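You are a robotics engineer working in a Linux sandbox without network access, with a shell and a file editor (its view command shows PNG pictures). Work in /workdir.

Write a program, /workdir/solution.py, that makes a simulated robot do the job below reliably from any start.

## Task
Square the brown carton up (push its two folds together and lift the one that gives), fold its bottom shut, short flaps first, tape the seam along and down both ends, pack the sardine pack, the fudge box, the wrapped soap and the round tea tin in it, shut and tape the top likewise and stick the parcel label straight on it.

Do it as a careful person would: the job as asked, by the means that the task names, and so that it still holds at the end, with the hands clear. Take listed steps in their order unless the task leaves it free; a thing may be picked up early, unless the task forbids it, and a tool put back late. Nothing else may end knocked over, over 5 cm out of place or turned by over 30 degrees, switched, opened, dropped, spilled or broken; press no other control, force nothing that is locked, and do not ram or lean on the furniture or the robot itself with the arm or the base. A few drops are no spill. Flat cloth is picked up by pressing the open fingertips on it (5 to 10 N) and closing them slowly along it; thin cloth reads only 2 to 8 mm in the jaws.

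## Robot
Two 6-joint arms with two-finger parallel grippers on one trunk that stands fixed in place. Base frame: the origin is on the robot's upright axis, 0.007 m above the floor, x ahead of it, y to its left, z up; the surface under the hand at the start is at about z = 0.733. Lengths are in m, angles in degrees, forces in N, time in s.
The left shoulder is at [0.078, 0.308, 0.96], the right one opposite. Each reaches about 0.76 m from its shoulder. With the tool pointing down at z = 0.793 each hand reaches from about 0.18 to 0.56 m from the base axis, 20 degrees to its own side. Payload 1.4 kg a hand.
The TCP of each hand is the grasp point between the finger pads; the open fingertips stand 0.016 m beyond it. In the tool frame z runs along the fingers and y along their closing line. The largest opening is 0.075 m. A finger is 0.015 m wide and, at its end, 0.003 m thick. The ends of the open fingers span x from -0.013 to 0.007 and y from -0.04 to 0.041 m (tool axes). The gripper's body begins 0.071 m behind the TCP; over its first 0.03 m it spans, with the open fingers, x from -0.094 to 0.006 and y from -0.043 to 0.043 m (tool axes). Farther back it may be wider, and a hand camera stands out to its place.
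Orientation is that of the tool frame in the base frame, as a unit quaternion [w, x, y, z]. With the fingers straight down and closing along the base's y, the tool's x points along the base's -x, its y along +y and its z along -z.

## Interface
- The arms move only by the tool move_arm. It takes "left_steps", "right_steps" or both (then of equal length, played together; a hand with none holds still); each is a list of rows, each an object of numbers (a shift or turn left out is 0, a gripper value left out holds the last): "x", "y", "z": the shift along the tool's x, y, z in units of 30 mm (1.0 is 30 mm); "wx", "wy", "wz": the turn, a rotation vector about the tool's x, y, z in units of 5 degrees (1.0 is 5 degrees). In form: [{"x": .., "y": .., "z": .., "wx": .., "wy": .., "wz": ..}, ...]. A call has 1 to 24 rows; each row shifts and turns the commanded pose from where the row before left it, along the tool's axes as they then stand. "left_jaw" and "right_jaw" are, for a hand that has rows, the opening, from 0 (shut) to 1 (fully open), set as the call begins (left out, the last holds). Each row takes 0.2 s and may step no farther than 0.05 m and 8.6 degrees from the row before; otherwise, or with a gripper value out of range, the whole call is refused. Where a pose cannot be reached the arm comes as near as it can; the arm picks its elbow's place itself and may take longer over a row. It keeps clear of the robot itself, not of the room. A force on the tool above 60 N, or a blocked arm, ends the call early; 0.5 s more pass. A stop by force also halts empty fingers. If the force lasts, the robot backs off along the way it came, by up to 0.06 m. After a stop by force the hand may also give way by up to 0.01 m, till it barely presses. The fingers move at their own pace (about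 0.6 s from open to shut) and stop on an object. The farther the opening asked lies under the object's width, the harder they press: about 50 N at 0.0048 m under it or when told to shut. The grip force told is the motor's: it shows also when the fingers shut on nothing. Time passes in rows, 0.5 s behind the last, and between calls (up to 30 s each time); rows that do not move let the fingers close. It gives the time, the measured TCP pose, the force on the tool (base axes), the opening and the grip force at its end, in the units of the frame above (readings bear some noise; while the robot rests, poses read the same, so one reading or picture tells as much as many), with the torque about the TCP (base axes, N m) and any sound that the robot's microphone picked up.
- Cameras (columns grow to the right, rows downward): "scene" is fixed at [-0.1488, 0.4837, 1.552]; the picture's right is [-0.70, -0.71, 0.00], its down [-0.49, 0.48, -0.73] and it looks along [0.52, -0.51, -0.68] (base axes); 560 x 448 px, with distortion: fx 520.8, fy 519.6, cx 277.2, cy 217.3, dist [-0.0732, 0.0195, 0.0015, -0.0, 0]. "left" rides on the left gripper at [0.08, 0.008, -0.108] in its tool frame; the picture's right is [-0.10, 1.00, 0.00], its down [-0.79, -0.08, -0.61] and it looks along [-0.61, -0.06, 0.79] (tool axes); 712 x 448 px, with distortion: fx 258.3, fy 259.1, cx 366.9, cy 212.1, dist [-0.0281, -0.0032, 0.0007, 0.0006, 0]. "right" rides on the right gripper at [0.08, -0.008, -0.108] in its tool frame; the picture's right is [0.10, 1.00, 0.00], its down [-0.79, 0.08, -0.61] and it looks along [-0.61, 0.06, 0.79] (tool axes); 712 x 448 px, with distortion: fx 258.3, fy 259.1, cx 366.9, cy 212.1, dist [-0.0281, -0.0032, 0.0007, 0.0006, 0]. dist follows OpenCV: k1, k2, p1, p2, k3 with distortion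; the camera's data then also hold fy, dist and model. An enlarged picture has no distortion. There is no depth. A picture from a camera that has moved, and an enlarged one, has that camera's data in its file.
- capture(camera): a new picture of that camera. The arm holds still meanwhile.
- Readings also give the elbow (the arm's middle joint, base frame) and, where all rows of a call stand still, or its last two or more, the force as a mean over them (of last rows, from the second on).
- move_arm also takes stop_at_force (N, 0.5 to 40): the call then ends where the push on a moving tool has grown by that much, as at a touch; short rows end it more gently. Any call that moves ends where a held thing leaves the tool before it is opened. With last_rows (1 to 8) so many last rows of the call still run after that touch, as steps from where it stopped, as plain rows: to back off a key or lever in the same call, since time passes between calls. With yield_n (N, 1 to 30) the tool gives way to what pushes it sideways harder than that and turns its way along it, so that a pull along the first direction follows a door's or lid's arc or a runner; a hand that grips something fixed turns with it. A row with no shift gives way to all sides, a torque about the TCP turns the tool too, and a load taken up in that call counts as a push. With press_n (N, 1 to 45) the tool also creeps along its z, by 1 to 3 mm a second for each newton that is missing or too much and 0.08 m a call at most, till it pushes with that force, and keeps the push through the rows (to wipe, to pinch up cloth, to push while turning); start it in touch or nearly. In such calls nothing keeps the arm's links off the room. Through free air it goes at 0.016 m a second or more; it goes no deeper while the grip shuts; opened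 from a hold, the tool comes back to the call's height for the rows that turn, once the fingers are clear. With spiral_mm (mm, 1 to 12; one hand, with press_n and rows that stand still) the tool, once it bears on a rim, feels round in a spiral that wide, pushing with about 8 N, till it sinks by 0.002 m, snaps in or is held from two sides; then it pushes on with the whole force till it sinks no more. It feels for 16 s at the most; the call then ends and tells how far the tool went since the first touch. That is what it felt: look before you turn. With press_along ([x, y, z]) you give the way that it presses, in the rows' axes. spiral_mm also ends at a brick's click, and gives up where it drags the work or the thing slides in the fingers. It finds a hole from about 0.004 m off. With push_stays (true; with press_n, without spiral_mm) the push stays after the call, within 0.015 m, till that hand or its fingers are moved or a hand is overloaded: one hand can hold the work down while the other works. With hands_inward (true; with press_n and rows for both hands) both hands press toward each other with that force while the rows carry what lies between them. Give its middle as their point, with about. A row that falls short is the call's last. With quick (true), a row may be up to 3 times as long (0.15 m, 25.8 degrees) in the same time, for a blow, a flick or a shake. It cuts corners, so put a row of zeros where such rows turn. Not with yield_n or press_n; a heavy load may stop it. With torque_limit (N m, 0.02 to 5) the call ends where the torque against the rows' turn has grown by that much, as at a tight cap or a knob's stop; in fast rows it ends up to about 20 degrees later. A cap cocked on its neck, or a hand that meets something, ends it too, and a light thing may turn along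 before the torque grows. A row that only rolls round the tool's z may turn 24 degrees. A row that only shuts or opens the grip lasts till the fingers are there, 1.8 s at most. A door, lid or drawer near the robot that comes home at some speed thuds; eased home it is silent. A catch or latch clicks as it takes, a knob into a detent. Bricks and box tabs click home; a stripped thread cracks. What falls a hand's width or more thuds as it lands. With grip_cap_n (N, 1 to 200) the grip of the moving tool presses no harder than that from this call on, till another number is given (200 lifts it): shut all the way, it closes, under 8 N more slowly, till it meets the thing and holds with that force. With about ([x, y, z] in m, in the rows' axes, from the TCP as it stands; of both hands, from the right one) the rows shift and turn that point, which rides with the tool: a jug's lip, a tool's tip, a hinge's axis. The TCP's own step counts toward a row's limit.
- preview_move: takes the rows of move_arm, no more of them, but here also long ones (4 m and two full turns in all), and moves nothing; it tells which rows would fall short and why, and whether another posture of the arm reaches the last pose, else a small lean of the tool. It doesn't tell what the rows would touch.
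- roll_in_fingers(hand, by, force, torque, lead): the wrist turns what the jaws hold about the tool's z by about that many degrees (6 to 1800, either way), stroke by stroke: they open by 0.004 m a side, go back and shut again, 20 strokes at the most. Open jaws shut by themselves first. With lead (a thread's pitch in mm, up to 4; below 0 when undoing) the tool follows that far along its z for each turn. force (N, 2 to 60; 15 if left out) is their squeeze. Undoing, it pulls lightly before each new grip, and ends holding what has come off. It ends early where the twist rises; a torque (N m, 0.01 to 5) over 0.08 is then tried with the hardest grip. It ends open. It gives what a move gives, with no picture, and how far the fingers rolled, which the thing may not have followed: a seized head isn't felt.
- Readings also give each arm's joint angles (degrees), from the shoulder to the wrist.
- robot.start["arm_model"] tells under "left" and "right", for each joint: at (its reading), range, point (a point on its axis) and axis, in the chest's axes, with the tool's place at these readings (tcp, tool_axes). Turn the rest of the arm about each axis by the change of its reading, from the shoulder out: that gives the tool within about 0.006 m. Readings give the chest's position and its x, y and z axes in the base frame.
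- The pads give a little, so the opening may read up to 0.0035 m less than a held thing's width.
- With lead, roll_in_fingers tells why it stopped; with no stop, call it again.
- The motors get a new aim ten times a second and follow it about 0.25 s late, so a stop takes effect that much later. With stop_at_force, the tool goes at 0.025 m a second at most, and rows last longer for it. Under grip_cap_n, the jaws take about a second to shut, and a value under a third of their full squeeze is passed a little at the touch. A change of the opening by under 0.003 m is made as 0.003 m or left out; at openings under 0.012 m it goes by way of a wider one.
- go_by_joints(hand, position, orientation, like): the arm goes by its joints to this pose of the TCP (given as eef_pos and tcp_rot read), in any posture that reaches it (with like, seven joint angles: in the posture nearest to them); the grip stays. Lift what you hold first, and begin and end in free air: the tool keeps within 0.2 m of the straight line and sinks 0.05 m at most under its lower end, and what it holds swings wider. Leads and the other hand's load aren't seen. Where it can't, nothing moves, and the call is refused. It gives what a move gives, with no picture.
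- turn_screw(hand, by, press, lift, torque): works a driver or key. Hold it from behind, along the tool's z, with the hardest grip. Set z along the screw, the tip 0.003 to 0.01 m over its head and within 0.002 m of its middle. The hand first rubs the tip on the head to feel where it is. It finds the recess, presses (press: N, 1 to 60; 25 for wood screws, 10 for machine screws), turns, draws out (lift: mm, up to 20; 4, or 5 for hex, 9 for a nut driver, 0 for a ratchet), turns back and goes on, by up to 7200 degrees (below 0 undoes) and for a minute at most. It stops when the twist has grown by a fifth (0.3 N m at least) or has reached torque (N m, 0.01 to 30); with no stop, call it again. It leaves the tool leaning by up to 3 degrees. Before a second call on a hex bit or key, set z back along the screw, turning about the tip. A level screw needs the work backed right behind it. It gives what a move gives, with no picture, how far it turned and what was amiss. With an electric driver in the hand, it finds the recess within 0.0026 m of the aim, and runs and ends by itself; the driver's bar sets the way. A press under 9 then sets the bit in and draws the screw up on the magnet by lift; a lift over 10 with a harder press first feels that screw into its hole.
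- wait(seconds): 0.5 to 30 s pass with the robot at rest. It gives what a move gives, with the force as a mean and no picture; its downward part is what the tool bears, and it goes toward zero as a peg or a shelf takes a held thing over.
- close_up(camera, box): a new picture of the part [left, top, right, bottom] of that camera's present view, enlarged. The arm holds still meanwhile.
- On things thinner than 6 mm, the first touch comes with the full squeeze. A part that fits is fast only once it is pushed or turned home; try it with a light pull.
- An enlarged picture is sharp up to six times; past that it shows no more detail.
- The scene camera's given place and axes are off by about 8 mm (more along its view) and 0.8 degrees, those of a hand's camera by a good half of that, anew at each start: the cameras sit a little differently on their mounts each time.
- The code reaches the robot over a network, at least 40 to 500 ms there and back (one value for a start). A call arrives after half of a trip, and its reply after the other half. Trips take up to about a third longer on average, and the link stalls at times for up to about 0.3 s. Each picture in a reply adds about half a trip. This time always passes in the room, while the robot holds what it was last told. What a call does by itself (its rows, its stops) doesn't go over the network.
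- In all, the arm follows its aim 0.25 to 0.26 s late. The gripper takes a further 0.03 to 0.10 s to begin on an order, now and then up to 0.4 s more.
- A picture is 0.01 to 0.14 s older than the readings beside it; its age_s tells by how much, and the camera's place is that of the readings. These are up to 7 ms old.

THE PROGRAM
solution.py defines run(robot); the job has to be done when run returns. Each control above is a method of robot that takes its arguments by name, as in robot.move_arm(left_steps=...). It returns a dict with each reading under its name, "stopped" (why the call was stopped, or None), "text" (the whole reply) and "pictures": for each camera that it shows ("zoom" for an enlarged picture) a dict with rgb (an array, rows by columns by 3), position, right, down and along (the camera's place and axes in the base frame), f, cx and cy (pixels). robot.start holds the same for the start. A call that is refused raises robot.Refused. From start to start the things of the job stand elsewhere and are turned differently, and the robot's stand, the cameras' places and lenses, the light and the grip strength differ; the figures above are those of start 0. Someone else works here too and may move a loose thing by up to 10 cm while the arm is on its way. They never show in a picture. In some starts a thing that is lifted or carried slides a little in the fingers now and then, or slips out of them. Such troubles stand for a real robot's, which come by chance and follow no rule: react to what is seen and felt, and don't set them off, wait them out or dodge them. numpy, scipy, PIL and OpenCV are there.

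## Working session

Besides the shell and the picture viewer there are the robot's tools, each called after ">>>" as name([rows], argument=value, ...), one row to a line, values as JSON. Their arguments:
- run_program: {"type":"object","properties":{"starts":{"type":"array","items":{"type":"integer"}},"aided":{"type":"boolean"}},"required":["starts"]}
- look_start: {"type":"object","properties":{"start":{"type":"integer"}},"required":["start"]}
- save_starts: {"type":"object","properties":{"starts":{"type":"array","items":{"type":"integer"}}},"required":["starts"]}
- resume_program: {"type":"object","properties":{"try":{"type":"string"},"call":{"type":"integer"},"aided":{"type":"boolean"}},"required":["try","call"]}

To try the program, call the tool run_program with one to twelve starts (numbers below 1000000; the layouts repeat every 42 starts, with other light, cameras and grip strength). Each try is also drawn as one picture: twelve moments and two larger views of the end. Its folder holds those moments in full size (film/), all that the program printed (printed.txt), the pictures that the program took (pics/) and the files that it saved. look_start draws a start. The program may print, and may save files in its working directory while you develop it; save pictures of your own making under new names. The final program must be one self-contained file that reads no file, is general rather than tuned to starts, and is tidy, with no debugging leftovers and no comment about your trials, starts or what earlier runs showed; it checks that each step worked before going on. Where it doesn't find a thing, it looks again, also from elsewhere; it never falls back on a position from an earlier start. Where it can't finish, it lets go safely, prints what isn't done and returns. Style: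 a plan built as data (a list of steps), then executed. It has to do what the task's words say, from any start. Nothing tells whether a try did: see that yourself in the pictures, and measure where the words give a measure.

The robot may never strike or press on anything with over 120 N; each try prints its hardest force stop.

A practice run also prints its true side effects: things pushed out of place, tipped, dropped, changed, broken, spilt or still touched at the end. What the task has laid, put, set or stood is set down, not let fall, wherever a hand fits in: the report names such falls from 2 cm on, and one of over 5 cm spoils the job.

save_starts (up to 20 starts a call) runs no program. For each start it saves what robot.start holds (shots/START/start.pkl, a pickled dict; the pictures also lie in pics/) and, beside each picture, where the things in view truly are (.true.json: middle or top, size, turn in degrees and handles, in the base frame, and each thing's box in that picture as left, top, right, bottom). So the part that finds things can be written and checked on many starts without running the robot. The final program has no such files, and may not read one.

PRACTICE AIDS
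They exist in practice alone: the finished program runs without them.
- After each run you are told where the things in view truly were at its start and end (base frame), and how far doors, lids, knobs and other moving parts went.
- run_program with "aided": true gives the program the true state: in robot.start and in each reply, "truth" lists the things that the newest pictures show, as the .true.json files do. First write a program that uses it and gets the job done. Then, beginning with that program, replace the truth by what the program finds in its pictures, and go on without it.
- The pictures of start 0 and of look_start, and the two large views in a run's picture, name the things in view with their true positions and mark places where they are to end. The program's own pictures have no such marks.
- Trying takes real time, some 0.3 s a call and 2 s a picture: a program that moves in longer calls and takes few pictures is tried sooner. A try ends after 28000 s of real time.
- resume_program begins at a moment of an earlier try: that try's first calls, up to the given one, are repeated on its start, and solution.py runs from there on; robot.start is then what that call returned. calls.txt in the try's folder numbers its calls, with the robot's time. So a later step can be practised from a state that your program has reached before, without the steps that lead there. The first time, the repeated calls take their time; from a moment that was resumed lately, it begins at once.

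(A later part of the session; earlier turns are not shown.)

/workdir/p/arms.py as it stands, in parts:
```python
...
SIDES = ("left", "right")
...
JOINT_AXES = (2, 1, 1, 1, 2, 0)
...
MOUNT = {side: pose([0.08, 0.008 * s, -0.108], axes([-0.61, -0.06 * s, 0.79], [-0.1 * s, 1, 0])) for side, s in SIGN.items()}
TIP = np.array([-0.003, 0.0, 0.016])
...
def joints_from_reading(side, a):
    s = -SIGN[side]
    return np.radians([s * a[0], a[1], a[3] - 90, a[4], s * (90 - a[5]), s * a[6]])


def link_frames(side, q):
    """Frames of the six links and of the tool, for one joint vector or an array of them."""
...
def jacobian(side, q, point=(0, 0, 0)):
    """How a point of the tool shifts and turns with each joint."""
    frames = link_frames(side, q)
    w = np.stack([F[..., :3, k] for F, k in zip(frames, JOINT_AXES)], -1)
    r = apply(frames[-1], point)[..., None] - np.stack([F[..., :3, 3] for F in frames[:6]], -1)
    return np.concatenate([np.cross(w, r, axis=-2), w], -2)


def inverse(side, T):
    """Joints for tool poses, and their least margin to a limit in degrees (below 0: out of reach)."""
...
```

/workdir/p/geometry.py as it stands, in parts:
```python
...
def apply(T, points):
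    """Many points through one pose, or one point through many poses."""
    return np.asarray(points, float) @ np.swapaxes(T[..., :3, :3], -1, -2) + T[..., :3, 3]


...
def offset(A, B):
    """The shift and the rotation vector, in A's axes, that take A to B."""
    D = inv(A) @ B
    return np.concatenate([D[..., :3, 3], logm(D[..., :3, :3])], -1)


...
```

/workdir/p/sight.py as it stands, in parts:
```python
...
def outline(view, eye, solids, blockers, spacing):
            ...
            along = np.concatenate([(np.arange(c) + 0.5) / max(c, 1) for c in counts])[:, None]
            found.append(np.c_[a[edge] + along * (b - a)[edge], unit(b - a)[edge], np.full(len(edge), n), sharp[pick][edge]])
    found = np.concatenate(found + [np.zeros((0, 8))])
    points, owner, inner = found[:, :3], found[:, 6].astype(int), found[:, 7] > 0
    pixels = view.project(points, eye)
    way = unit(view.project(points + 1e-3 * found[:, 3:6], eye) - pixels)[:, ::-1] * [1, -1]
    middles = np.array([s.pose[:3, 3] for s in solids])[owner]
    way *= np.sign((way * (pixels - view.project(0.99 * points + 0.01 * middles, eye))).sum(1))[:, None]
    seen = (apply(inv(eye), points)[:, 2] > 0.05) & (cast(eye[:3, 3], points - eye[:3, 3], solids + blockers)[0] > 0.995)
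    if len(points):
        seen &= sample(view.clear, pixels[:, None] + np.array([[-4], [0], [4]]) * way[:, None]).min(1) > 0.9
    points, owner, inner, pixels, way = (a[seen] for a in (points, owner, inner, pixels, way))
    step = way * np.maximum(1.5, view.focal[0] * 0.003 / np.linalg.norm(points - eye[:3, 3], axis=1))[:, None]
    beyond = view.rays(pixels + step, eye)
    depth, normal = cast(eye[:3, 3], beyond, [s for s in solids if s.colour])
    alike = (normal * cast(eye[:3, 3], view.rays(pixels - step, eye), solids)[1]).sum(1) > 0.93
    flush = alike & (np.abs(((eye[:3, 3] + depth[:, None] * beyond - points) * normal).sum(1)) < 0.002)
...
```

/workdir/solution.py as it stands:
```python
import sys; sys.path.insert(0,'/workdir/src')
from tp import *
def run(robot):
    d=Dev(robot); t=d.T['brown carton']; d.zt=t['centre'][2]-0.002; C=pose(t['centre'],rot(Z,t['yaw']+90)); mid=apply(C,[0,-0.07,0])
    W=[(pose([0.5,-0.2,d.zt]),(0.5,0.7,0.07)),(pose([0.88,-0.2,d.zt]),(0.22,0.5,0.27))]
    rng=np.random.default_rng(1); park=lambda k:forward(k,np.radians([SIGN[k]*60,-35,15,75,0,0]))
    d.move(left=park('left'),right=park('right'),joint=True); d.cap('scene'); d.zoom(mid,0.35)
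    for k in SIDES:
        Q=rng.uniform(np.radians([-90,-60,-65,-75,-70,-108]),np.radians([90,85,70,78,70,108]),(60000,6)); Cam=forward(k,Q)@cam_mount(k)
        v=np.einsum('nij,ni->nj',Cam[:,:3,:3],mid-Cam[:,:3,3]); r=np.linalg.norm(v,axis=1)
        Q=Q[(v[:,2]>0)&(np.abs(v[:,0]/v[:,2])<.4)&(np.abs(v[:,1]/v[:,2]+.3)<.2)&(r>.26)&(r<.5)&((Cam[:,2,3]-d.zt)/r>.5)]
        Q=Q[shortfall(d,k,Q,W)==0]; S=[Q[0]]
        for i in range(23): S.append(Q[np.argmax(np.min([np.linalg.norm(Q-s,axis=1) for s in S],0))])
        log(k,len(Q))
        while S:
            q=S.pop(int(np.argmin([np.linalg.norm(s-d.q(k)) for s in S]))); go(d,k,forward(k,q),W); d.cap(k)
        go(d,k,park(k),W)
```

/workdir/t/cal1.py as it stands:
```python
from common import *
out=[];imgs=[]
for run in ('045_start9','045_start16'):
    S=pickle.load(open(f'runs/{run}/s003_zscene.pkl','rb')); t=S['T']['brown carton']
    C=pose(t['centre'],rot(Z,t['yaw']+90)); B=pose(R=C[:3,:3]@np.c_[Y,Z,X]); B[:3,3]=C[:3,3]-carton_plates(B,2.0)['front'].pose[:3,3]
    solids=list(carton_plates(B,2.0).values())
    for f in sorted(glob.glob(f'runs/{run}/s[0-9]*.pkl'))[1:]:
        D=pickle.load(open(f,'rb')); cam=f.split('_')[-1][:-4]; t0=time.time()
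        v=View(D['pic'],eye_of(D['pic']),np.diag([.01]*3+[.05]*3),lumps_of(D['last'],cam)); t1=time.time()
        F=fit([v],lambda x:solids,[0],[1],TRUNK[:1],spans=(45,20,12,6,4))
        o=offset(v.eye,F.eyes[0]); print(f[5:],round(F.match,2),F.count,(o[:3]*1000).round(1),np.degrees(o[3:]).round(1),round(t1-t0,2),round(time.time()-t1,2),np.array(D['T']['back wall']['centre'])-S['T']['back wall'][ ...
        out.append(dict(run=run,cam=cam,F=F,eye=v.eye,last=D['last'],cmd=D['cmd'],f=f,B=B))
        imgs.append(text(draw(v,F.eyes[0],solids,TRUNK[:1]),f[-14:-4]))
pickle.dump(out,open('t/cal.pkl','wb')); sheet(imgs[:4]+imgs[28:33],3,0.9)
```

View /workdir/v/a.png

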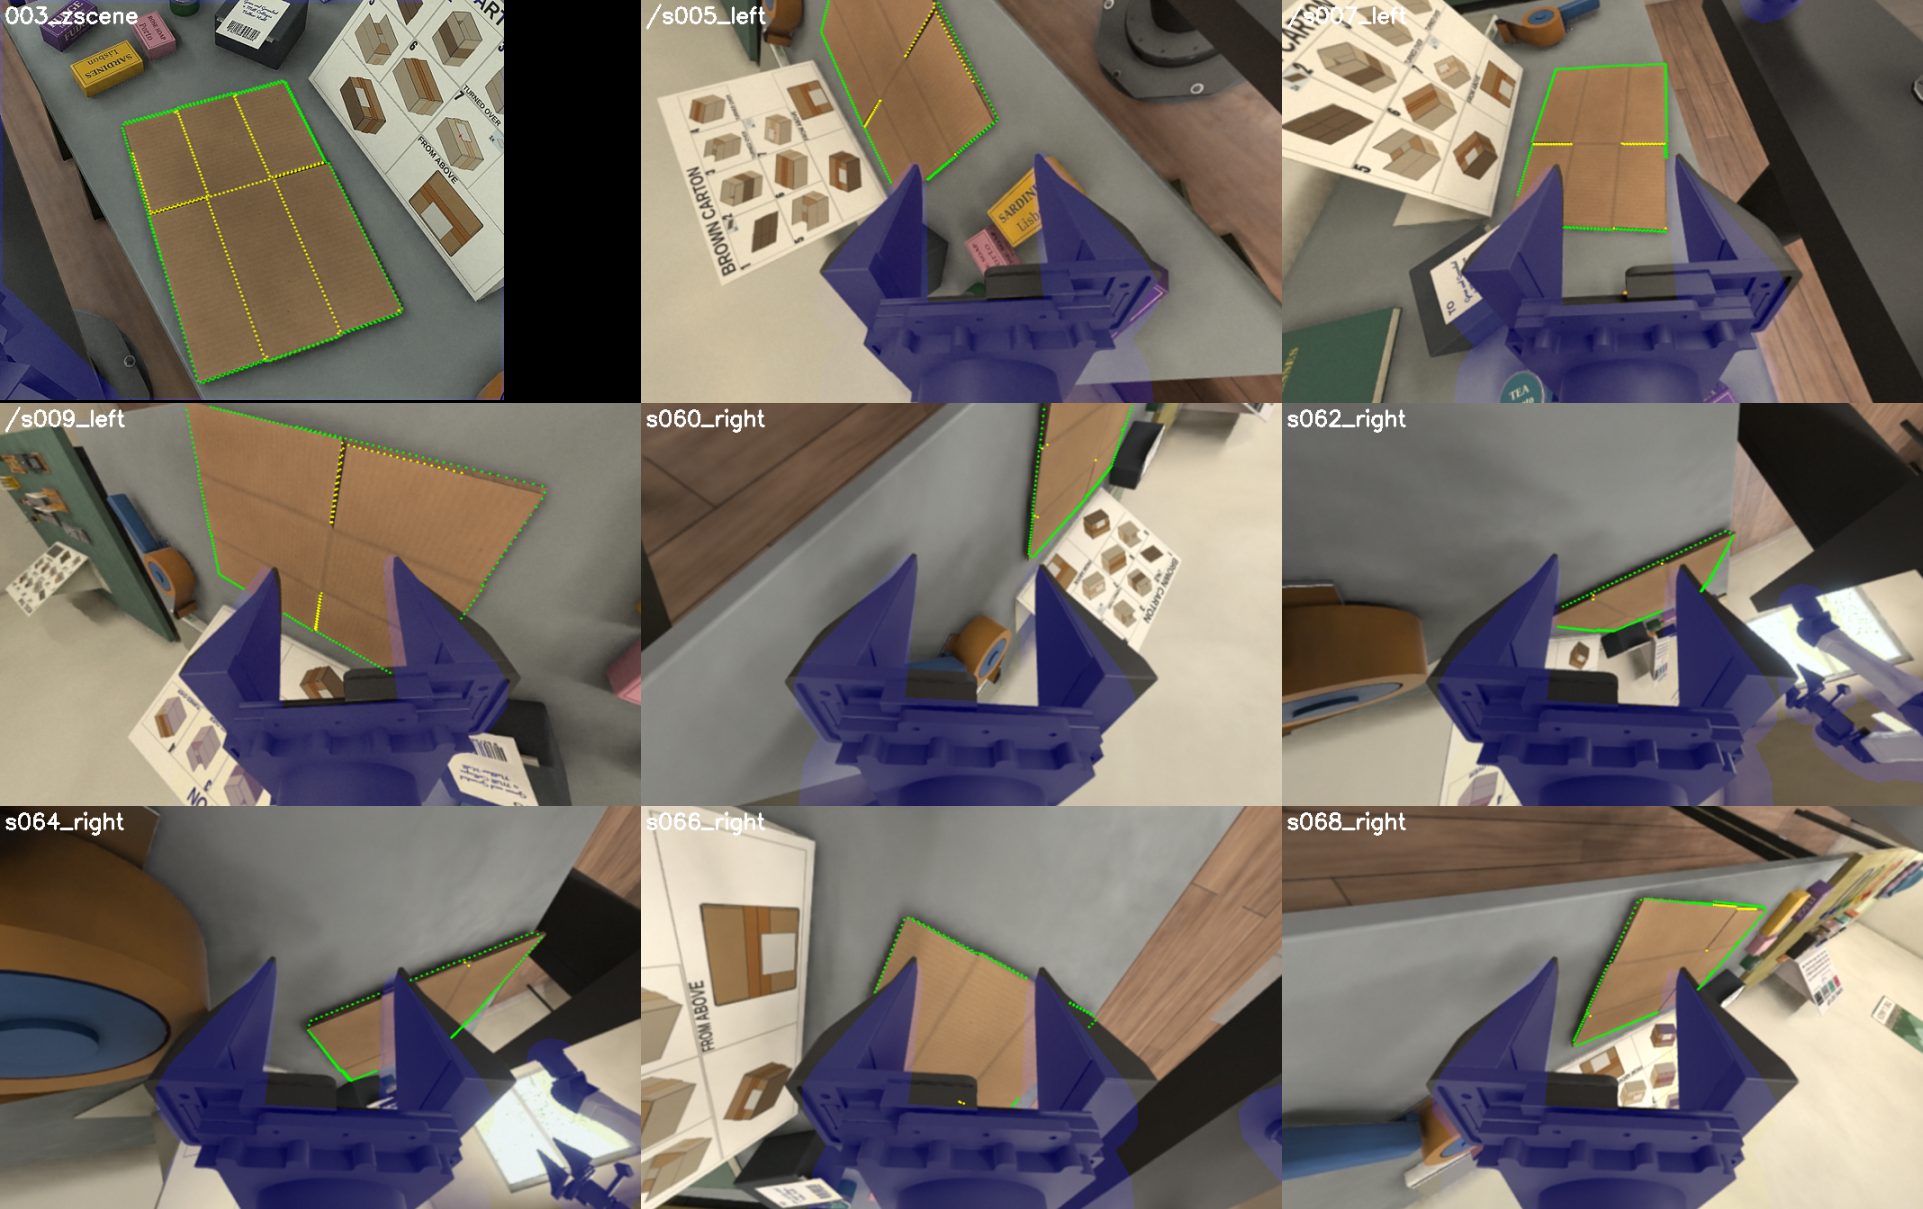

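```bash
cd /workdir && cut -c1-200 runs/045_start9/log.txt | head -20; cut -c1-200 runs/045_start16/log.txt | head; sed -i 's/(cast(eye\[:3, 3\], points - eye\[:3, 3\], solids + blockers)\[0\] > 0.995)/(cast(eye[:3, 3], unit(rays), solids + blockers)[0] > np.linalg.norm(rays, axis=1) - 0.0015)/; s/^    seen = (apply(inv(eye)/    rays = points - eye[:3, 3]\n    seen = (apply(inv(eye)/' p/sight.py && python3 t/cal1.py >/dev/null; cat > t/cal2.py <<'E'
from common import *
A=[o for o in pickle.load(open('t/cal.pkl','rb')) if o['cam'] in SIDES and o['F'].match>0.68 and o['F'].count>70]
def grav(k,q):
    Fr=link_frames(k,q); M=[(1,1.2,(0,0,.13)),(2,1.0,(.12,0,.05)),(3,.45,(.06,0,.05)),(4,.4,(.03,0,-.03)),(6,.6,(-.04,0,-.11))]
    return np.array([sum(np.cross(apply(Fr[i],c)-Fr[j][:3,3],-9.8*m*Z)@Fr[j][:3,JOINT_AXES[j]] for i,m,c in M if i>=j) for j in range(6)])
for o in A:
    k=o['cam']; q=joints_from_reading(k,o['last'][k+'_joint angles']); J=jacobian(k,q,MOUNT[k][:3,3]); R=o['eye'][:3,:3]
    o['q']=q; o['J']=np.vstack([R.T@J[:3],R.T@J[3:]]); o['y']=offset(o['eye'],o['F'].eyes[0]); o['g']=grav(k,q); o['lead']=inverse(k,o['cmd'][k])[0]-q
    Pi=np.diag(1/np.array([.01]*3+[.05]*3)**2); G=o['F'].grasp; o['y']=np.linalg.solve(G+1e-3*Pi,(G+Pi)@o['y'])
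    o['C']=np.linalg.inv(G+1e-3*Pi)
    r=o['eye'][:3,3]-o['B'][:3,3]; o['Jc']=np.c_[np.vstack([R.T,0*R]),np.r_[R.T@np.cross(Z,r),R.T@Z]]
def solve(terms,noise=0.1,show=False):
    cols={};prior=[]
    def block(key,sig):
        if key not in cols: cols[key]=slice(len(prior),len(prior)+len(sig)); prior.extend(sig)
        return cols[key]
    rows=[]
    for o in A:
        r=np.zeros((6,400)); a=(o['run'],o['cam']); J=o['J']
        r[:,block((o['run'],'c'),[.001,.001,.001,.005])]=o['Jc']; r[:,block((a,'mount'),[.004]*3+[.008]*3)]=np.eye(6); r[:,block((a,'off'),[.02]*6)]=J
        for t,(sig,shared) in terms.items():
            f={'g':o['g'],'sg':np.tanh(o['g']/.05),'lead':o['lead'],'slead':np.tanh(o['lead']/.005),'sin':np.sin(o['q']),'cos':np.cos(o['q']),'sin2':np.sin(2*o['q']),'cos2':np.cos(2*o['q'])}[t]
            r[:,block(t if shared else (a,t),[sig]*6)]=J*f
        rows.append(r)
    prior=np.array(prior); n=len(prior); rows=[r[:,:n] for r in rows]
    W=[np.linalg.inv(o['C']+o['J']@np.diag((np.radians(noise)*np.ones(6))**2)@o['J'].T) for o in A]
    H=np.diag(prior**-2.)+sum(r.T@w@r for r,w in zip(rows,W)); x=np.linalg.solve(H,sum(r.T@w@o['y'] for r,w,o in zip(rows,W,A)))
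    E=[o['y']-r@x for r,o in zip(rows,A)]; chi=np.array([e@w@e for e,w in zip(E,W)])
    ev=chi.sum()+((x/prior)**2).sum()+np.linalg.slogdet(H)[1]+2*np.log(prior).sum()-sum(np.linalg.slogdet(w)[1] for w in W)
    tipe=np.array([o['eye'][:3,:3]@(e[:3]+np.cross(e[3:],apply(inv(MOUNT[o['cam']]),TIP))) for e,o in zip(E,A)])
    print(list(terms),noise,'chi/view',chi.mean().round(1),np.median(chi).round(1),'ev',ev.round(),'tip rms',(tipe.std(0)*1000).round(1),'rot',np.degrees(np.array(E)[:,3:].std(0)).round(2))
    if show:
        sd=np.sqrt(np.diag(np.linalg.inv(H)))
        for k,s in cols.items(): print('  ',k,(x[s]*1000).round(1),'+-',(sd[s]*1000).round(1))
    return E
print(len(A))
solve({})
for t in (dict(g=(.02,1)),dict(g=(.02,0)),dict(g=(.02,1),sg=(.01,1)),dict(g=(.02,1),slead=(.01,1)),dict(g=(.02,1),lead=(.3,1)),dict(g=(.02,1),sin=(.01,0),cos=(.01,0)),dict(g=(.02,1),sin2=(.005,0),cos2=(.005,0))): solve(t)
solve(dict(g=(.02,1),sg=(.01,1),slead=(.01,1)),show=True)
E
python3 t/cal2.py
```

```text
left 138
right 235
  call 53 move_arm None ["right hand out of reach, approached as far as the arm can: row 8 (row 8: the arm would meet the robot's body; short by 0.025 m and 7.0 degrees)"]
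  call 55 move_arm None ["right hand out of reach, approached as far as the arm can: row 1 (row 1: the arm would meet the robot's body; short by 0.007 m and 5.0 degrees)"]
  call 63 move_arm None ['right hand out of reach, approached as far as the arm can: row 4 (row 4: joint 4 at its end (1 is at the shoulder); short by 0.036 m and 5.0 degrees)']
  call 75 move_arm None ["right hand out of reach, approached as far as the arm can: row 1 (row 1: the arm would meet the robot's body; short by 0.004 m and 3.0 degrees)"]
  call 79 move_arm None ['right hand out of reach, approached as far as the arm can: row 7 (row 7: joint 4 at its end (1 is at the shoulder); short by 0.016 m and 5.0 degrees)']
  call 81 move_arm None ["right hand out of reach, approached as far as the arm can: row 5 (row 5: the arm would meet the robot's body; short by 0.035 m and 4.0 degrees)"]
  call 85 move_arm None ['right hand out of reach, approached as far as the arm can: row 4 (row 4: joint 3 at its end (1 is at the shoulder); short by 0.015 m and 5.0 degrees)']
  call 87 move_arm None ['right hand out of reach, approached as far as the arm can: row 8 (row 8: joint 4 at its end (1 is at the shoulder); short by 0.004 m and 4.0 degrees)']
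  call 97 move_arm None ['right hand out of reach, approached as far as the arm can: row 5 (row 5: joint 5, 6 at its end (1 is at the shoulder); short by 0.038 m and 4.0 degrees)']
  call 99 move_arm None ['right hand out of reach, approached as far as the arm can: row 10 (row 10: joint 6 at its end (1 is at the shoulder); short by 0.024 m and 6.0 degrees)']
  call 101 move_arm None ['right hand out of reach, approached as far as the arm can: row 7 (row 7: joint 4 at its end (1 is at the shoulder); short by 0.024 m and 3.0 degrees)']
left 75
right 279
  call 70 move_arm None ["right hand out of reach, approached as far as the arm can: row 2 (row 2: the arm would meet the robot's body; short by 0.004 m and 2.0 degrees)"]
  call 78 move_arm None ['right hand out of reach, approached as far as the arm can: row 5 (row 5: joint 4 at its end (1 is at the shoulder); short by 0.005 m and 3.0 degrees)']
  call 98 move_arm None ["right hand out of reach, approached as far as the arm can: row 8 (row 8: the arm would meet the robot's body; short by 0.005 m and 8.0 degrees)"]
  call 100 move_arm None ['right hand out of reach, approached as far as the arm can: row 18 (row 18: joint 6 at its end (1 is at the shoulder); short by 0.007 m and 3.0 degrees)']
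  call 101 move_arm None ['right hand out of reach, approached as far as the arm can: row 1 (row 1: joint 6 at its end (1 is at the shoulder); short by 0.016 m and 7.0 degrees)']
  call 103 move_arm None ['right hand out of reach, approached as far as the arm can: row 12 (row 12: joint 4 at its end (1 is at the shoulder); short by 0.009 m and 2.0 degrees)']Traceback (most recent call last):
  File "/workdir/t/cal2.py", line 9, in <module>
    Pi=np.diag(1/np.array([.01]*3+[.05]*3)**2); G=o['F'].grasp; o['y']=np.linalg.solve(G+1e-3*Pi,(G+Pi)@o['y'])
                                                                       ~~~~~~~~~~~~~~~^^^^^^^^^^^^^^^^^^^^^^^^^
    r = gufunc(a, b, signature=signature)
ValueError: solve: Input operand 1 has a mismatch in its core dimension 0, with gufunc signature (m,m),(m,n)->(m,n) (size 1 is different from 6)
```

```bash
cd /workdir && sed -i "s/G=o\['F'\].grasp;/G=o['F'].grasp[0];/" t/cal2.py && sed -i "s/o\['lead'\]=inverse(k,o\['cmd'\]\[k\])\[0\]-q/o['lead']=(inverse(k,o['cmd'][k])[0]-q); o['lead']*=np.abs(o['lead']).max()<.06/" t/cal2.py && python3 t/cal2.py
```

```text
70
[] 0.1 chi/view 7.6 6.7 ev -3983.0 tip rms [3.  2.2 2.2] rot [0.44 0.49 0.35]
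['g'] 0.1 chi/view 7.5 6.8 ev -3968.0 tip rms [3.  2.1 2.2] rot [0.43 0.48 0.35]
['g'] 0.1 chi/view 6.7 5.8 ev -3970.0 tip rms [3.  2.1 2.3] rot [0.4  0.46 0.36]
['g', 'sg'] 0.1 chi/view 7.1 5.9 ev -3979.0 tip rms [3.  2.1 2.2] rot [0.42 0.47 0.36]
['g', 'slead'] 0.1 chi/view 6.0 4.4 ev -4037.0 tip rms [3.  2.1 2.2] rot [0.44 0.46 0.33]
['g', 'lead'] 0.1 chi/view 6.0 5.1 ev -4038.0 tip rms [2.9 2.1 2.2] rot [0.43 0.45 0.33]
['g', 'sin', 'cos'] 0.1 chi/view 5.7 5.1 ev -3992.0 tip rms [2.9 2.  2.2] rot [0.4  0.42 0.31]
['g', 'sin2', 'cos2'] 0.1 chi/view 5.9 5.4 ev -3983.0 tip rms [2.9 2.  2.3] rot [0.41 0.43 0.34]
['g', 'sg', 'slead'] 0.1 chi/view 5.7 4.7 ev -4041.0 tip rms [3.  2.1 2.2] rot [0.42 0.45 0.33]
   ('045_start9', 'c') [ 2.8  0.1  0.2 -3.9] +- [0.8 0.8 0.7 2. ]
   (('045_start9', 'left'), 'mount') [-3.6  3.6 -6.9 -7.   4.  -6.4] +- [1.  0.5 0.6 1.2 4.5 5.7]
   (('045_start9', 'left'), 'off') [  7.8   5.3   1.   17.3   2.5 -51.8] +- [1.7 3.5 7.8 2.5 1.  7.3]
   g [  0.    0.7   0.3   0.8 -15.3   1. ] +- [20.   0.2  0.8  1.6  5.  19.9]
   sg [ 0.   2.5 -2.5  1.8  3.   5.6] +- [10.   1.5  7.4  1.2  1.   2.5]
   slead [-4.  -1.7  0.3 -1.  -3.1 -2.7] +- [0.6 0.6 0.6 0.5 0.5 0.7]
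   (('045_start9', 'right'), 'mount') [-4.2  1.3  4.9  0.2 -2.2 -2.4] +- [1.2 1.1 1.1 2.5 4.6 5.9]
   (('045_start9', 'right'), 'off') [  0.7  16.8 -15.   31.3   3.2 -12.7] +- [3.2 5.2 8.9 4.7 2.  7.7]
   ('045_start16', 'c') [ 2.4 -0.7  0.8 -8.9] +- [0.8 0.8 0.7 1.9]
   (('045_start16', 'left'), 'mount') [  0.6  -1.1 -10.1 -15.9  11.8   2.7] +- [1.  0.6 0.7 1.2 4.5 5.7]
   (('045_start16', 'left'), 'off') [ 23.9   6.    5.3  23.6 -43.5 -19. ] +- [1.5 3.7 7.9 2.9 1.3 7.3]
   (('045_start16', 'right'), 'mount') [ 9.  -0.5 -5.8  2.9 -0.2  0.6] +- [1.3 0.9 1.  1.9 4.7 5.9]
   (('045_start16', 'right'), 'off') [ 2.3 -8.9 -1.4 18.  -7.9 37.1] +- [2.2 4.  8.6 4.4 1.5 7.4]
```

```bash
cd /workdir
cat top.py | head -30; for r in 023 024; do cat runs/${r}_start9/solution.py | tail -n +3; done; grep -n "held\|free" runs/032_start9/log.txt runs/033_start9/log.txt | cut -c1-220; python3 top.py
```

```text
import sys,glob; sys.path.insert(0,'src')
from plan import *
import cv2
ims=[]
for n in (0,1,2,3,5,6,7,8,10,11,16,18):
    R=f'runs/022_start{n}'; T=pickle.load(open(R+'/st11.pkl','rb'))['T']
    pics=[pickle.load(open(f,'rb'))['pic'] for f in sorted(glob.glob(R+'/s0*.pkl'))]
    zt=T['brown carton']['centre'][2]-0.002; s=340
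    xs=1.0-np.arange(int(.95*s))/s; ys=0.5-np.arange(int(1.5*s))/s
    P=np.stack(np.broadcast_arrays(xs[:,None],ys[None],zt),-1).reshape(-1,3)
    p=pics[0]; uv=project(p,P).reshape(len(xs),len(ys),2).astype('f4')
    im=cv2.remap(p['rgb'],uv[...,0],uv[...,1],cv2.INTER_LINEAR); im=np.clip(im*(110/np.median(im[im>0])),0,255).astype('u1')
    px=lambda q:(int((0.5-q[1])*s),int((1-q[0])*s))
    for x in (.2,.4,.6,.8):
        for y in np.arange(-.8,.5,.2): cv2.circle(im,px((x,y)),2 if abs(y)>.01 else 4,(255,0,0),-1)
    for k,t in T.items():
        if 'size' in t and k!='brown carton':
            c=apply(pose(t['centre'],rot(Z,t['yaw'])),np.array([[1,1,0],[1,-1,0],[-1,-1,0],[-1,1,0]])*t['size']/2) if 'centre' in t else None
            if c is not None: cv2.polylines(im,[np.array([px(q) for q in c])],True,(0,255,0))
    for y in (.3,-.3): cv2.circle(im,px((.06,y)),12,(0,0,255),2)
    cv2.putText(im,str(n),(5,20),0,.7,(255,255,0),2); ims.append(im)
Image.fromarray(np.vstack([np.hstack(ims[i:i+4]) for i in range(0,12,4)])).save('v/a.png')
def run(robot):
    d=Dev(robot,'009_start9/st30.pkl'); d.zt=zt=0.74
    B,c,f=state(d); W=things(d)+[(pose([0.74,-0.1,0.87]),(0.097,0.21,0.13))]
    d.move(left=d.by('left',[-0.02,0.09,0.07])); B,c,f=state(d)
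    F0=carton_plates(B,c)['front'][0]; ex=unit(B[:3,0]*[1,1,0]); base=np.r_[F0[:2,3],zt+0.004]
    def top(a,u=0.0): return base+ex*(u-0.17*np.cos(np.radians(a)))+Z*(0.004+0.17*np.sin(np.radians(a)))
    def tube(a): return plates(pose((top(a)+base)/2,axes(np.cross(ex,Z),ex)),a)
    R=choose(d,'left',[top(c),top(150)],W,[tube(c),tube(150)],prefer=(1+ANY_TURN[:,2,2])**2*3)
    go(d,'left',tip(top(c)+0.03*Z,R),W,plates(B,c,f)); state(d)
    d.move(left=push('left',tip(top(c),R),-7*Z),v=0.06); state(d)
    d.move(right=d.by('right',[0,-0.12,0.04])); state(d,'right off')
    now=c
    for goal in (140,150,158,165):
        d.move(left=[push('left',tip(top(a),R),-7*Z+ex*(2 if a<120 else 0)) for a in np.linspace(now,goal,6)[:-1]]+[push('left',tip(top(goal),R),-4*Z)],v=0.08); state(d,goal); sh(d,'left')
        d.move(left=[tip(top(a),R) for a in np.linspace(goal,100,5)]+[tip(top(95)+0.03*Z,R)],v=0.08); B,now,f=state(d,'free')
        d.call('wait',seconds=5); B,now,f=state(d,'free'); d.save()
        if now>86: break
        F0=carton_plates(B,now)['front'][0]; ex=unit(B[:3,0]*[1,1,0]); base=np.r_[F0[:2,3],zt+0.004]
        d.move(left=tip(top(now)+0.02*Z,R))
    d.zoom(B[:3,3],0.3)
def run(robot):
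    d=Dev(robot,'023_start9/st35.pkl'); d.zt=zt=0.74
    B,c,f=state(d); R=axes([0.35,-0.5,-0.8],[-0.74,0.55,-0.38])
    def top(a,u=0.0): return base+ex*(u-0.17*np.cos(np.radians(a)))+Z*(0.004+0.17*np.sin(np.radians(a)))
    for t in (8,30):
        F0=carton_plates(B,c)['front'][0]; ex=unit(B[:3,0]*[1,1,0]); base=np.r_[F0[:2,3],zt+0.004]
        if c<130:
            d.move(left=tip(top(c)+0.02*Z,R))
            d.move(left=[push('left',tip(top(a),R),-7*Z+ex*2) for a in np.linspace(c,138,6)],v=0.08); state(d)
        d.call('wait',seconds=t)
        d.move(left=[tip(top(a),R) for a in np.linspace(135,100,5)]+[tip(top(95)+0.03*Z,R)],v=0.08); B,c,f=state(d,'free')
        for i in range(2): d.call('wait',seconds=5); B,c,f=state(d,'free'); d.save()
        if c>86: break
    d.zoom(B[:3,3],0.3)
runs/032_start9/log.txt:14:78 held t 144 B [ 409. -122.  137.] x [-0.09  1.   -0.  ] z [-0. -0. -1.] corner 84.6 bot [-1, -46, 0, -14] top [1, -2, 0, 4]
runs/032_start9/log.txt:15:79 free t 146 B [ 407. -123.  137.] x [-0.13  0.99  0.  ] z [-0.  0. -1.] corner 82.4 bot [-1, -24, 0, -1] top [1, 0, 0, 1]
runs/032_start9/log.txt:37:94 held t 172 B [ 407. -122.  138.] x [-0.15  0.99 -0.01] z [-0.   -0.01 -1.  ] corner 87.4 bot [138, -30, 136, -2] top [1, 0, 0, 1]
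runs/032_start9/log.txt:38:95 free t 174 B [ 408. -111.  137.] x [-0.19  0.98 -0.  ] z [-0. -0. -1.] corner 87.7 bot [82, -24, 81, -2] top [1, 0, 0, 1]
runs/033_start9/log.txt:23:109 held t 222 B [ 410. -107.  137.] x [-0.24  0.97  0.  ] z [ 0.  0. -1.] corner 89.7 bot [90, 47, 90, 90] top [1, 17, 0, 0]
runs/033_start9/log.txt:24:110 free t 223 B [ 392. -112.  144.] x [-0.33  0.94 -0.  ] z [ 0.08  0.03 -1.  ] corner 88.2 bot [89, 28, 88, 53] top [1, 4, 0, 1]
```

View /workdir/v/a.png

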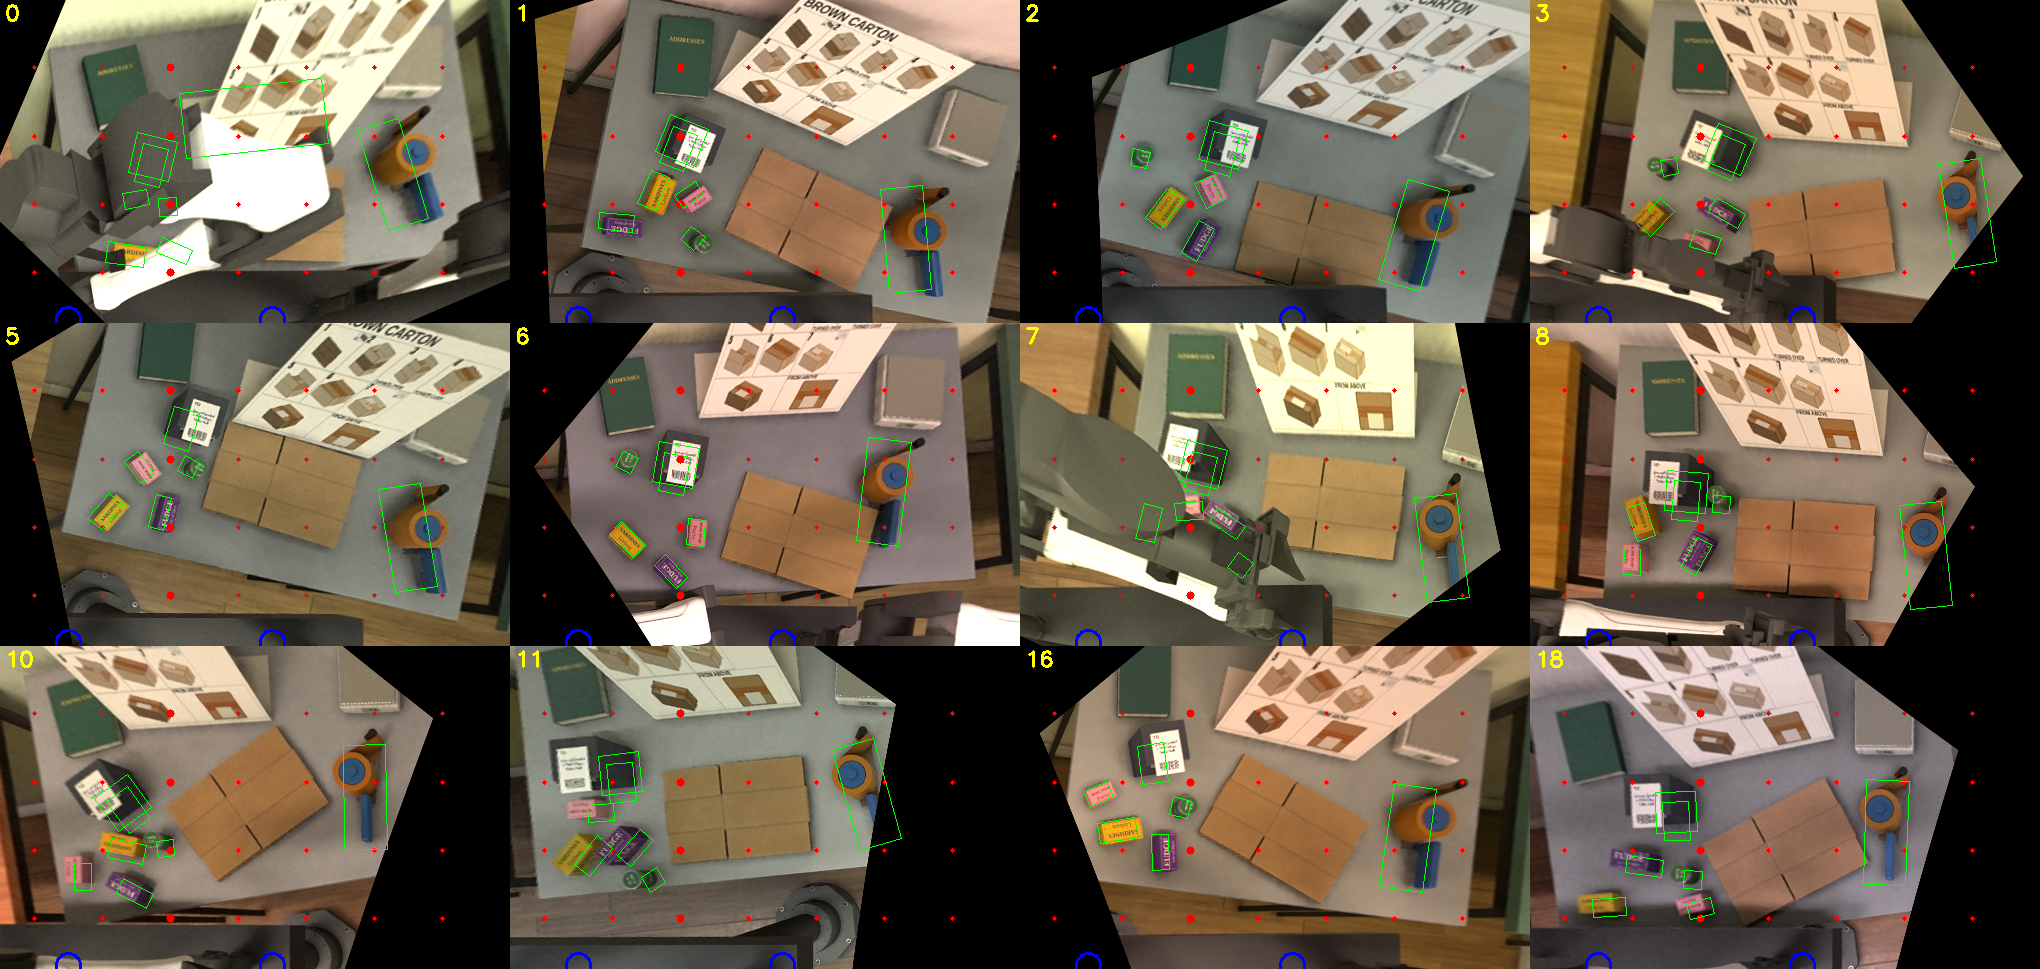

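```bash
cd /workdir && for d in runs/022_start* runs/045_start*; do echo $d $(stat -c %y $d/pics/000_scene.png | cut -c12-19) $(stat -c %y $d/film.png | cut -c12-19) $(tail -1 $d/calls.txt | cut -c1-40); done; cat > t/fr.py <<'E'
from common import *
for run in ('045_start9','045_start16'):
    S=[pickle.load(open(f,'rb')) for f in sorted(glob.glob(f'runs/{run}/st*.pkl'),key=lambda f:int(f.split('st')[-1][:-4]))]
    for a,b in zip(S,S[1:]):
        k='left'
        if np.allclose(a['cmd'][k],b['cmd'][k]): continue
        q0,q=[joints_from_reading(k,s['last'][k+'_joint angles']) for s in (a,b)]
        if b['n']<36: print(b['n'],np.degrees(q).round(),np.degrees(q-q0).round(),np.degrees(inverse(k,b['cmd'][k])[0]-q).round(1))
    for n in ((52,53,54,55,74,75,81) if run[-1]=='9' else (69,70,97,98)):
        s=S[n-1]; print('body',s['n'],np.degrees(joints_from_reading('right',s['last']['right_joint angles'])).round(),np.degrees(inverse('right',s['cmd']['right'])[0]).round())
E
python3 t/fr.py; ls runs/029*; tail -n +3 runs/029*/solution.py | head -30
```

```text
runs/022_start0 00:00:00 00:00:00 11 22.9 s capture
runs/022_start1 00:00:00 00:00:00 11 26.5 s capture
runs/022_start10 00:00:00 00:00:00 11 22.2 s capture
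runs/022_start11 00:00:00 00:00:00 11 22.8 s capture
runs/022_start16 00:00:00 00:00:00 11 21.3 s capture
runs/022_start18 00:00:00 00:00:00 11 26.7 s capture
runs/022_start2 00:00:00 00:00:00 11 23.3 s capture
runs/022_start3 00:00:00 00:00:00 11 21.7 s capture
runs/022_start5 00:00:00 00:00:00 11 22.2 s capture
runs/022_start6 00:00:00 00:00:00 11 20.8 s capture
runs/022_start7 00:00:00 00:00:00 11 22.1 s capture
runs/022_start8 00:00:00 00:00:00 11 22.1 s capture
runs/045_start11 00:00:00 00:00:00
runs/045_start16 00:00:00 00:00:00 103 135.7 s move_arm
runs/045_start9 00:00:00 00:00:00 101 132.7 s move_arm
4 [  7.  -2.  52.  31. -42. -38.] [-52.  33.  38. -43. -43. -37.] [-0.6  1.   0.1 -1.8 -2.2 -1.6]
6 [  4.  20.  22.  56. -66. -75.] [ -2.  21. -30.  25. -23. -37.] [-0.7  1.  -1.1  1.2 -2.  -2.1]
8 [-29.  31.   5.  39. -30. -36.] [-33.  11. -17. -17.  36.  39.] [-0.3  1.4 -1.4 -1.   1.8  1.5]
10 [-30.   7.  17.  47. -28.  22.] [ -1. -23.  11.   8.   2.  57.] [-0.5 -1.   1.1  0.7  0.8  2.4]
12 [-64.  15.   2.  64.  11.  26.] [-35.   7. -15.  17.  39.   5.] [-0.4  1.3 -1.4  1.3  2.5  0.6]
14 [-78.  38. -19.  64.  59.  22.] [-14.  23. -21.   0.  48.  -5.] [-0.3  1.1 -1.  -0.9  1.8 -0.3]
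16 [-62.  54. -49.  76.  20.  45.] [ 16.  17. -30.  12. -38.  23.] [ 0.2  2.  -2.2  1.5 -1.3  1.1]
18 [-28.  51. -46.  76. -24.  48.] [ 34.  -3.   3.   0. -45.   4.] [-0.1 -1.4 -0.1  1.  -2.9  0.8]
20 [-38.  50. -37.  69. -19. 104.] [-10.  -1.  10.  -7.   5.  55.] [-0.6 -1.7 -0.  -0.5  0.8  1.4]
22 [ -7.  16.   6.  64. -40. 101.] [ 31. -35.  43.  -6. -20.  -3.] [ 0.3 -1.1  1.4 -1.4 -2.6 -0.5]
24 [-29.  10.  35.  20. -35.  77.] [-23.  -6.  29. -44.   5. -23.] [-0.3 -1.2  0.7 -3.5  1.3 -1.6]
26 [ -6. -33.  62.   4. -48.  99.] [ 23. -43.  26. -16. -13.  22.] [ 0.5 -0.   1.  -1.9 -1.7  1. ]
28 [-29.  -7.  65. -33. -25. 100.] [-23.  26.   3. -37.  23.   1.] [-0.7  0.7  0.7 -3.8  2.6  0.6]
30 [-47.   4.  52. -22.  -0.  40.] [-18.  10. -13.  10.  25. -59.] [-0.5  0.8 -0.9  1.2  1.6 -2.5]
32 [-75.   9.  61. -29.  50.  59.] [-28.   5.   9.  -7.  51.  18.] [-0.6  1.   0.5 -1.4  2.9  1.2]
34 [-66.  38.  11.  -2.  48.  62.] [  9.  29. -50.  28.  -3.   3.] [ 0.4  1.5 -0.8  2.3 -1.1  0.7]
body 52 [-60. -35.  14.  76.  -0.   1.] [-60. -35.  15.  75.  -0.   0.]
body 53 [-49. -23.  42.  67.  34. -17.] [-45. -19.  52.  62.  46. -23.]
body 54 [-49. -23.  42.  67.  34. -17.] [-45. -19.  52.  62.  46. -23.]
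body 55 [-48. -23.  43.  66.  34. -17.] [  9. -55.  57.  57.  20. -28.]
body 74 [-72.  13.  54.  26.  61.  16.] [ -4. -16.  67.  -3.  50.  22.]
body 75 [-73.  14.  54.  28.  62.  17.] [-44.  -8.  65.  71.  59.  78.]
body 81 [-47. -15.  83. -47.  26.  11.] [  6. -43.  58.  57.  18.  47.]
4 [-33.  25.  -4.  52. -38.   7.] [-92.  60. -19. -25. -38.   5.] [-0.2  1.1 -1.4 -1.1 -1.6  0.9]
6 [-43.  34.  -6.  26.  -8.  50.] [-10.   8.  -1. -26.  29.  44.] [-0.3  1.3 -0.9 -1.7  1.4  1.8]
8 [-69.  39. -23.  43.   7.  11.] [-26.   5. -18.  18.  15. -39.] [-0.   2.1 -2.4  2.5  1.7 -2.5]
10 [-69.  64. -55.  46.  38.  47.] [  0.  26. -32.   3.  31.  36.] [ 0.2  1.6 -1.7 -0.9  1.7  1.3]
12 [-81.  65. -39.  20.  59.  76.] [-12.   1.  17. -26.  21.  29.] [-0.2  1.8  0.3 -2.4  2.6  2.2]
14 [-54.  51. -50.  53.  14.  95.] [ 27. -14. -11.  33. -45.  18.] [ 0.  -1.2 -1.7  3.3 -3.4  1.6]
16 [-56.  21. -10.  51.   7. 101.] [ -2. -30.  40.  -2.  -8.   6.] [-0.4 -1.6  1.1 -1.2 -1.2  0.7]
18 [-74.   8.  23.  37.  21.  65.] [-18. -13.  33. -13.  14. -36.] [-0.5 -1.2  0.5 -1.7  1.9 -2.9]
20 [-57.  16.  23.  -1.  15. 104.] [ 18.   8.   1. -38.  -5.  39.] [ 0.1  1.2 -1.2 -3.2 -1.1  2.5]
22 [-67.  30.  30. -34.  30.  65.] [-10.  14.   7. -32.  15. -39.] [-0.6  1.2  0.3 -2.2  2.  -2.7]
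24 [-79.  17.  54. -48.  38.  96.] [-12. -12.  24. -14.   8.  31.] [-0.9 -1.3  0.8 -1.7  1.5  2.2]
26 [-20.  14.  27.   9. -41. 105.] [ 59.  -3. -27.  57. -80.   9.] [-0.  -1.4 -1.2  3.2 -3.5  0.9]
28 [-32.  60. -52.  58. -42.  90.] [-12.  46. -80.  49.  -1. -16.] [-0.4  1.6 -1.5  2.6  0.9 -1.3]
30 [-33.  60. -56.  67. -22.  33.] [ -1.   0.  -4.   9.  21. -57.] [-0.6  1.  -2.   1.8  1.3 -2.4]
32 [-61.  67. -60.  44.   6. -40.] [-28.   7.  -3. -23.  28. -73.] [-0.1  3.  -2.1 -0.6  1.9 -3.2]
34 [-61.  29. -29.  46.   7. -68.] [ -0. -38.  30.   1.   0. -28.] [-0.1 -1.1  1.7  1.2 -1.1 -1.9]
body 69 [ 56. -56.  66.  45. -58. -30.] [ 56. -56.  65.  44. -57. -27.]
body 70 [ 56. -53.  64.  44. -52. -16.] [ 53. -36.  54.  44. -22.  32.]
body 97 [ 37. -54.  41.  66. -41.  80.] [ 12. -37.  36.  76.  -1.  98.]
body 98 [ 47. -37.  48.  64. -63.  55.] [ 75.   6.  38.  70. -51.  33.]
calls.txt
film
film.png
log.txt
pics
printed.txt
s052_zscene.pkl
s052_zscene.png
s056_zscene.pkl
s056_zscene.png
s059_zscene.pkl
s059_zscene.png
s063_zscene.pkl
s063_zscene.png
solution.py
st43.pkl
st44.pkl
st45.pkl
st46.pkl
st47.pkl
st48.pkl
st49.pkl
st50.pkl
st51.pkl
st52.pkl
st53.pkl
st54.pkl
st55.pkl
st56.pkl
st57.pkl
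st58.pkl
st59.pkl
st60.pkl
st61.pkl
st62.pkl
st63.pkl
def run(robot):
    d=Dev(robot,'027_start9/st42.pkl'); zt=d.zt; W=d.W=d.W+things(d)[-1:]
    B,c,f=state(d); key=('back','bottom')
    par=[(lean,s,off) for lean in range(-60,61,10) for s in (1,-1) for off in (-.03,0,.03)]
    G=np.array([pinch(np.eye(4),l,s,0.018,o) for l,s,o in par])
    goal=pose([0.39,-0.12,zt+0.1355],axes(-Z,Y)); R0=B[:3,:3]
    Bs=[B]+[pose([*blend(B,goal,min(1,a/45))[:2,3],zt+h],blend(B,goal,a/90)[:3,:3]) for a,h in ((20,.135),(45,.17),(70,.17),(90,.155),(90,.134))]
    Ps=[carton_plates(b,c,{key:a}) for b,a in zip(Bs,(-28,-22,-18,-10,-5,0))]
    g,cost,m,k=min([(*rigid(d,k,[P[key][0] for P in Ps],G,W,[[p for n,p in P.items() if n!=key] for P in Ps],quiet=True,near=0,opening=.02,prefer=np.array([abs(p[2])*3 for p in par])),k) for k in SIDES],key=lambda r:r[1]); log(k,cost,m)
    T=[P[key][0]@g for P in Ps]; T0=pose(-0.022*Z)@T[0]; pre=pose(-0.03*B[:3,2])@T0@pose(-0.04*Z); log(inverse(k,np.array([pre,T0]+T))[1])
    go(d,k,pre,W,plates(B,c,f),jaw=1); jsettle(d,k,pre); state(d)
    d.move(**{k:T0},v=0.08); jsettle(d,k,T0); state(d); d.zoom(B[:3,3],0.3)
    d.move(**{k:T[0],k+'_jaw':0},v=0.04,hold=2); state(d); sh(d,k)
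    for i,t in enumerate(T[1:]):
        d.move(**{k:t},v=0.1,w=25); state(d,i); sh(d,k)
        if i in (1,3): d.zoom(goal[:3,3],0.3)
    d.jaw(k,0.5,2); d.move(**{k:d.cmd[k]@pose(-0.06*Z)}); state(d); d.zoom(goal[:3,3],0.3)tail: cannot open 'runs/045_start11/calls.txt' for reading: No such file or directory
```

```bash
cd /workdir && python3 - <<'E'
import json,glob,numpy as np,pickle
np.set_printoptions(precision=3,suppress=True,linewidth=170)
R={}
for s in range(20):
    T={t['name']:t for c in ('scene','left','right') for t in json.load(open(f'shots/{s}/pics/000_{c}.true.json'))['things']}
    for n,t in T.items():
        if 'size' in t and 'centre' in t: R.setdefault(n,[]).append(t['size']+[t.get('tilt',0),t['yaw']]+t['centre'][:2])
    if 'label feeder' in T and 'parcel label' in T:
        a=np.radians(T['label feeder']['yaw']+90); d=np.array(T['label feeder']['centre'])-T['parcel label']['centre']; R.setdefault('rel',[]).append([d[0]*np.cos(a)+d[1]*np.sin(a),-d[0]*np.sin(a)+d[1]*np.cos(a),d[2],T['label feeder']['yaw']-T['parcel label']['yaw']])
    if s==0: print([t for n,t in T.items() if 'carton' not in n and n not in('fudge box','sardine pack','round tea tin','wrapped soap')])
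for n,v in R.items(): print(n,len(v),np.min(v,0),np.max(v,0),np.mean(v,0)[:3])
E
ls runs/043_start9/*.png runs/044_start9/*.png runs/034_start9/*.png runs/041_start9/*.png| tr '\n' ' '
```

```text
[{'name': 'parcel label', 'centre': [0.513, 0.055, 0.809], 'size': [0.076, 0.114, 0.0], 'yaw': -103.0, 'tilt': 0, 'foot_top_z': [0.808, 0.809], 'box': [560, 198, 665, 276]}]
brown carton 19 [   0.24     0.101    0.004    0.    -122.       0.299   -0.329] [  0.24    0.101   0.004   0.    -55.      0.559  -0.023] [0.24  0.101 0.004]
sardine pack 20 [   0.096    0.052    0.025    0.    -174.       0.231    0.076] [  0.112   0.06    0.029   0.    166.      0.457   0.285] [0.104 0.056 0.027]
fudge box 20 [   0.093    0.045    0.034    0.    -121.       0.261   -0.11 ] [  0.108   0.052   0.039   0.    172.      0.458   0.341] [0.1   0.048 0.036]
wrapped soap 20 [   0.072    0.046    0.026    0.    -177.       0.227   -0.055] [  0.081   0.051   0.03    0.    180.      0.576   0.269] [0.077 0.049 0.028]
round tea tin 20 [   0.047    0.047    0.036    0.    -177.       0.233   -0.148] [  0.055   0.055   0.042   0.    176.      0.589   0.308] [0.051 0.051 0.039]
parcel label 20 [   0.076    0.114    0.       0.    -112.       0.476   -0.093] [  0.076   0.114   0.      0.    -54.      0.689   0.267] [0.076 0.114 0.   ]
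carton leaflet 1 [  0.42    0.193   0.265   0.    -84.      0.652  -0.248] [  0.42    0.193   0.265   0.    -84.      0.652  -0.248] [0.42  0.193 0.265]
label feeder 6 [   0.12     0.118    0.075    0.    -112.       0.502   -0.005] [  0.12    0.118   0.075   0.    -56.      0.643   0.181] [0.12  0.118 0.075]
rel 6 [ 0.025 -0.001 -0.038  0.   ] [ 0.026  0.001 -0.037  0.   ] [ 0.026 -0.    -0.037]
blue tape gun 2 [  0.307   0.125   0.058   0.    -17.      0.307  -0.659] [ 0.307  0.125  0.058  0.    -7.     0.504 -0.599] [0.307 0.125 0.058]
runs/034_start9/film.png runs/034_start9/s124_zscene.png runs/034_start9/s132_zscene.png runs/041_start9/film.png runs/041_start9/s197_right.png runs/043_start9/film.png runs/043_start9/s232_zleft.png runs/043_start9/s243_zleft.png runs/043_start9/s246_zleft.png runs/043_start9/s249_zleft.png runs/043_start9/s252_zleft.png runs/043_start9/s255_zleft.png runs/043_start9/s258_zleft.png runs/043_start9/s261_zleft.png runs/044_start9/film.png runs/044_start9/s266_zleft.png runs/044_start9/s268_zleft.png runs/044_start9/s271_zleft.png runs/044_start9/s273_zleft.png runs/044_start9/s275_zleft.png runs/044_start9/s277_zleft.png 
```

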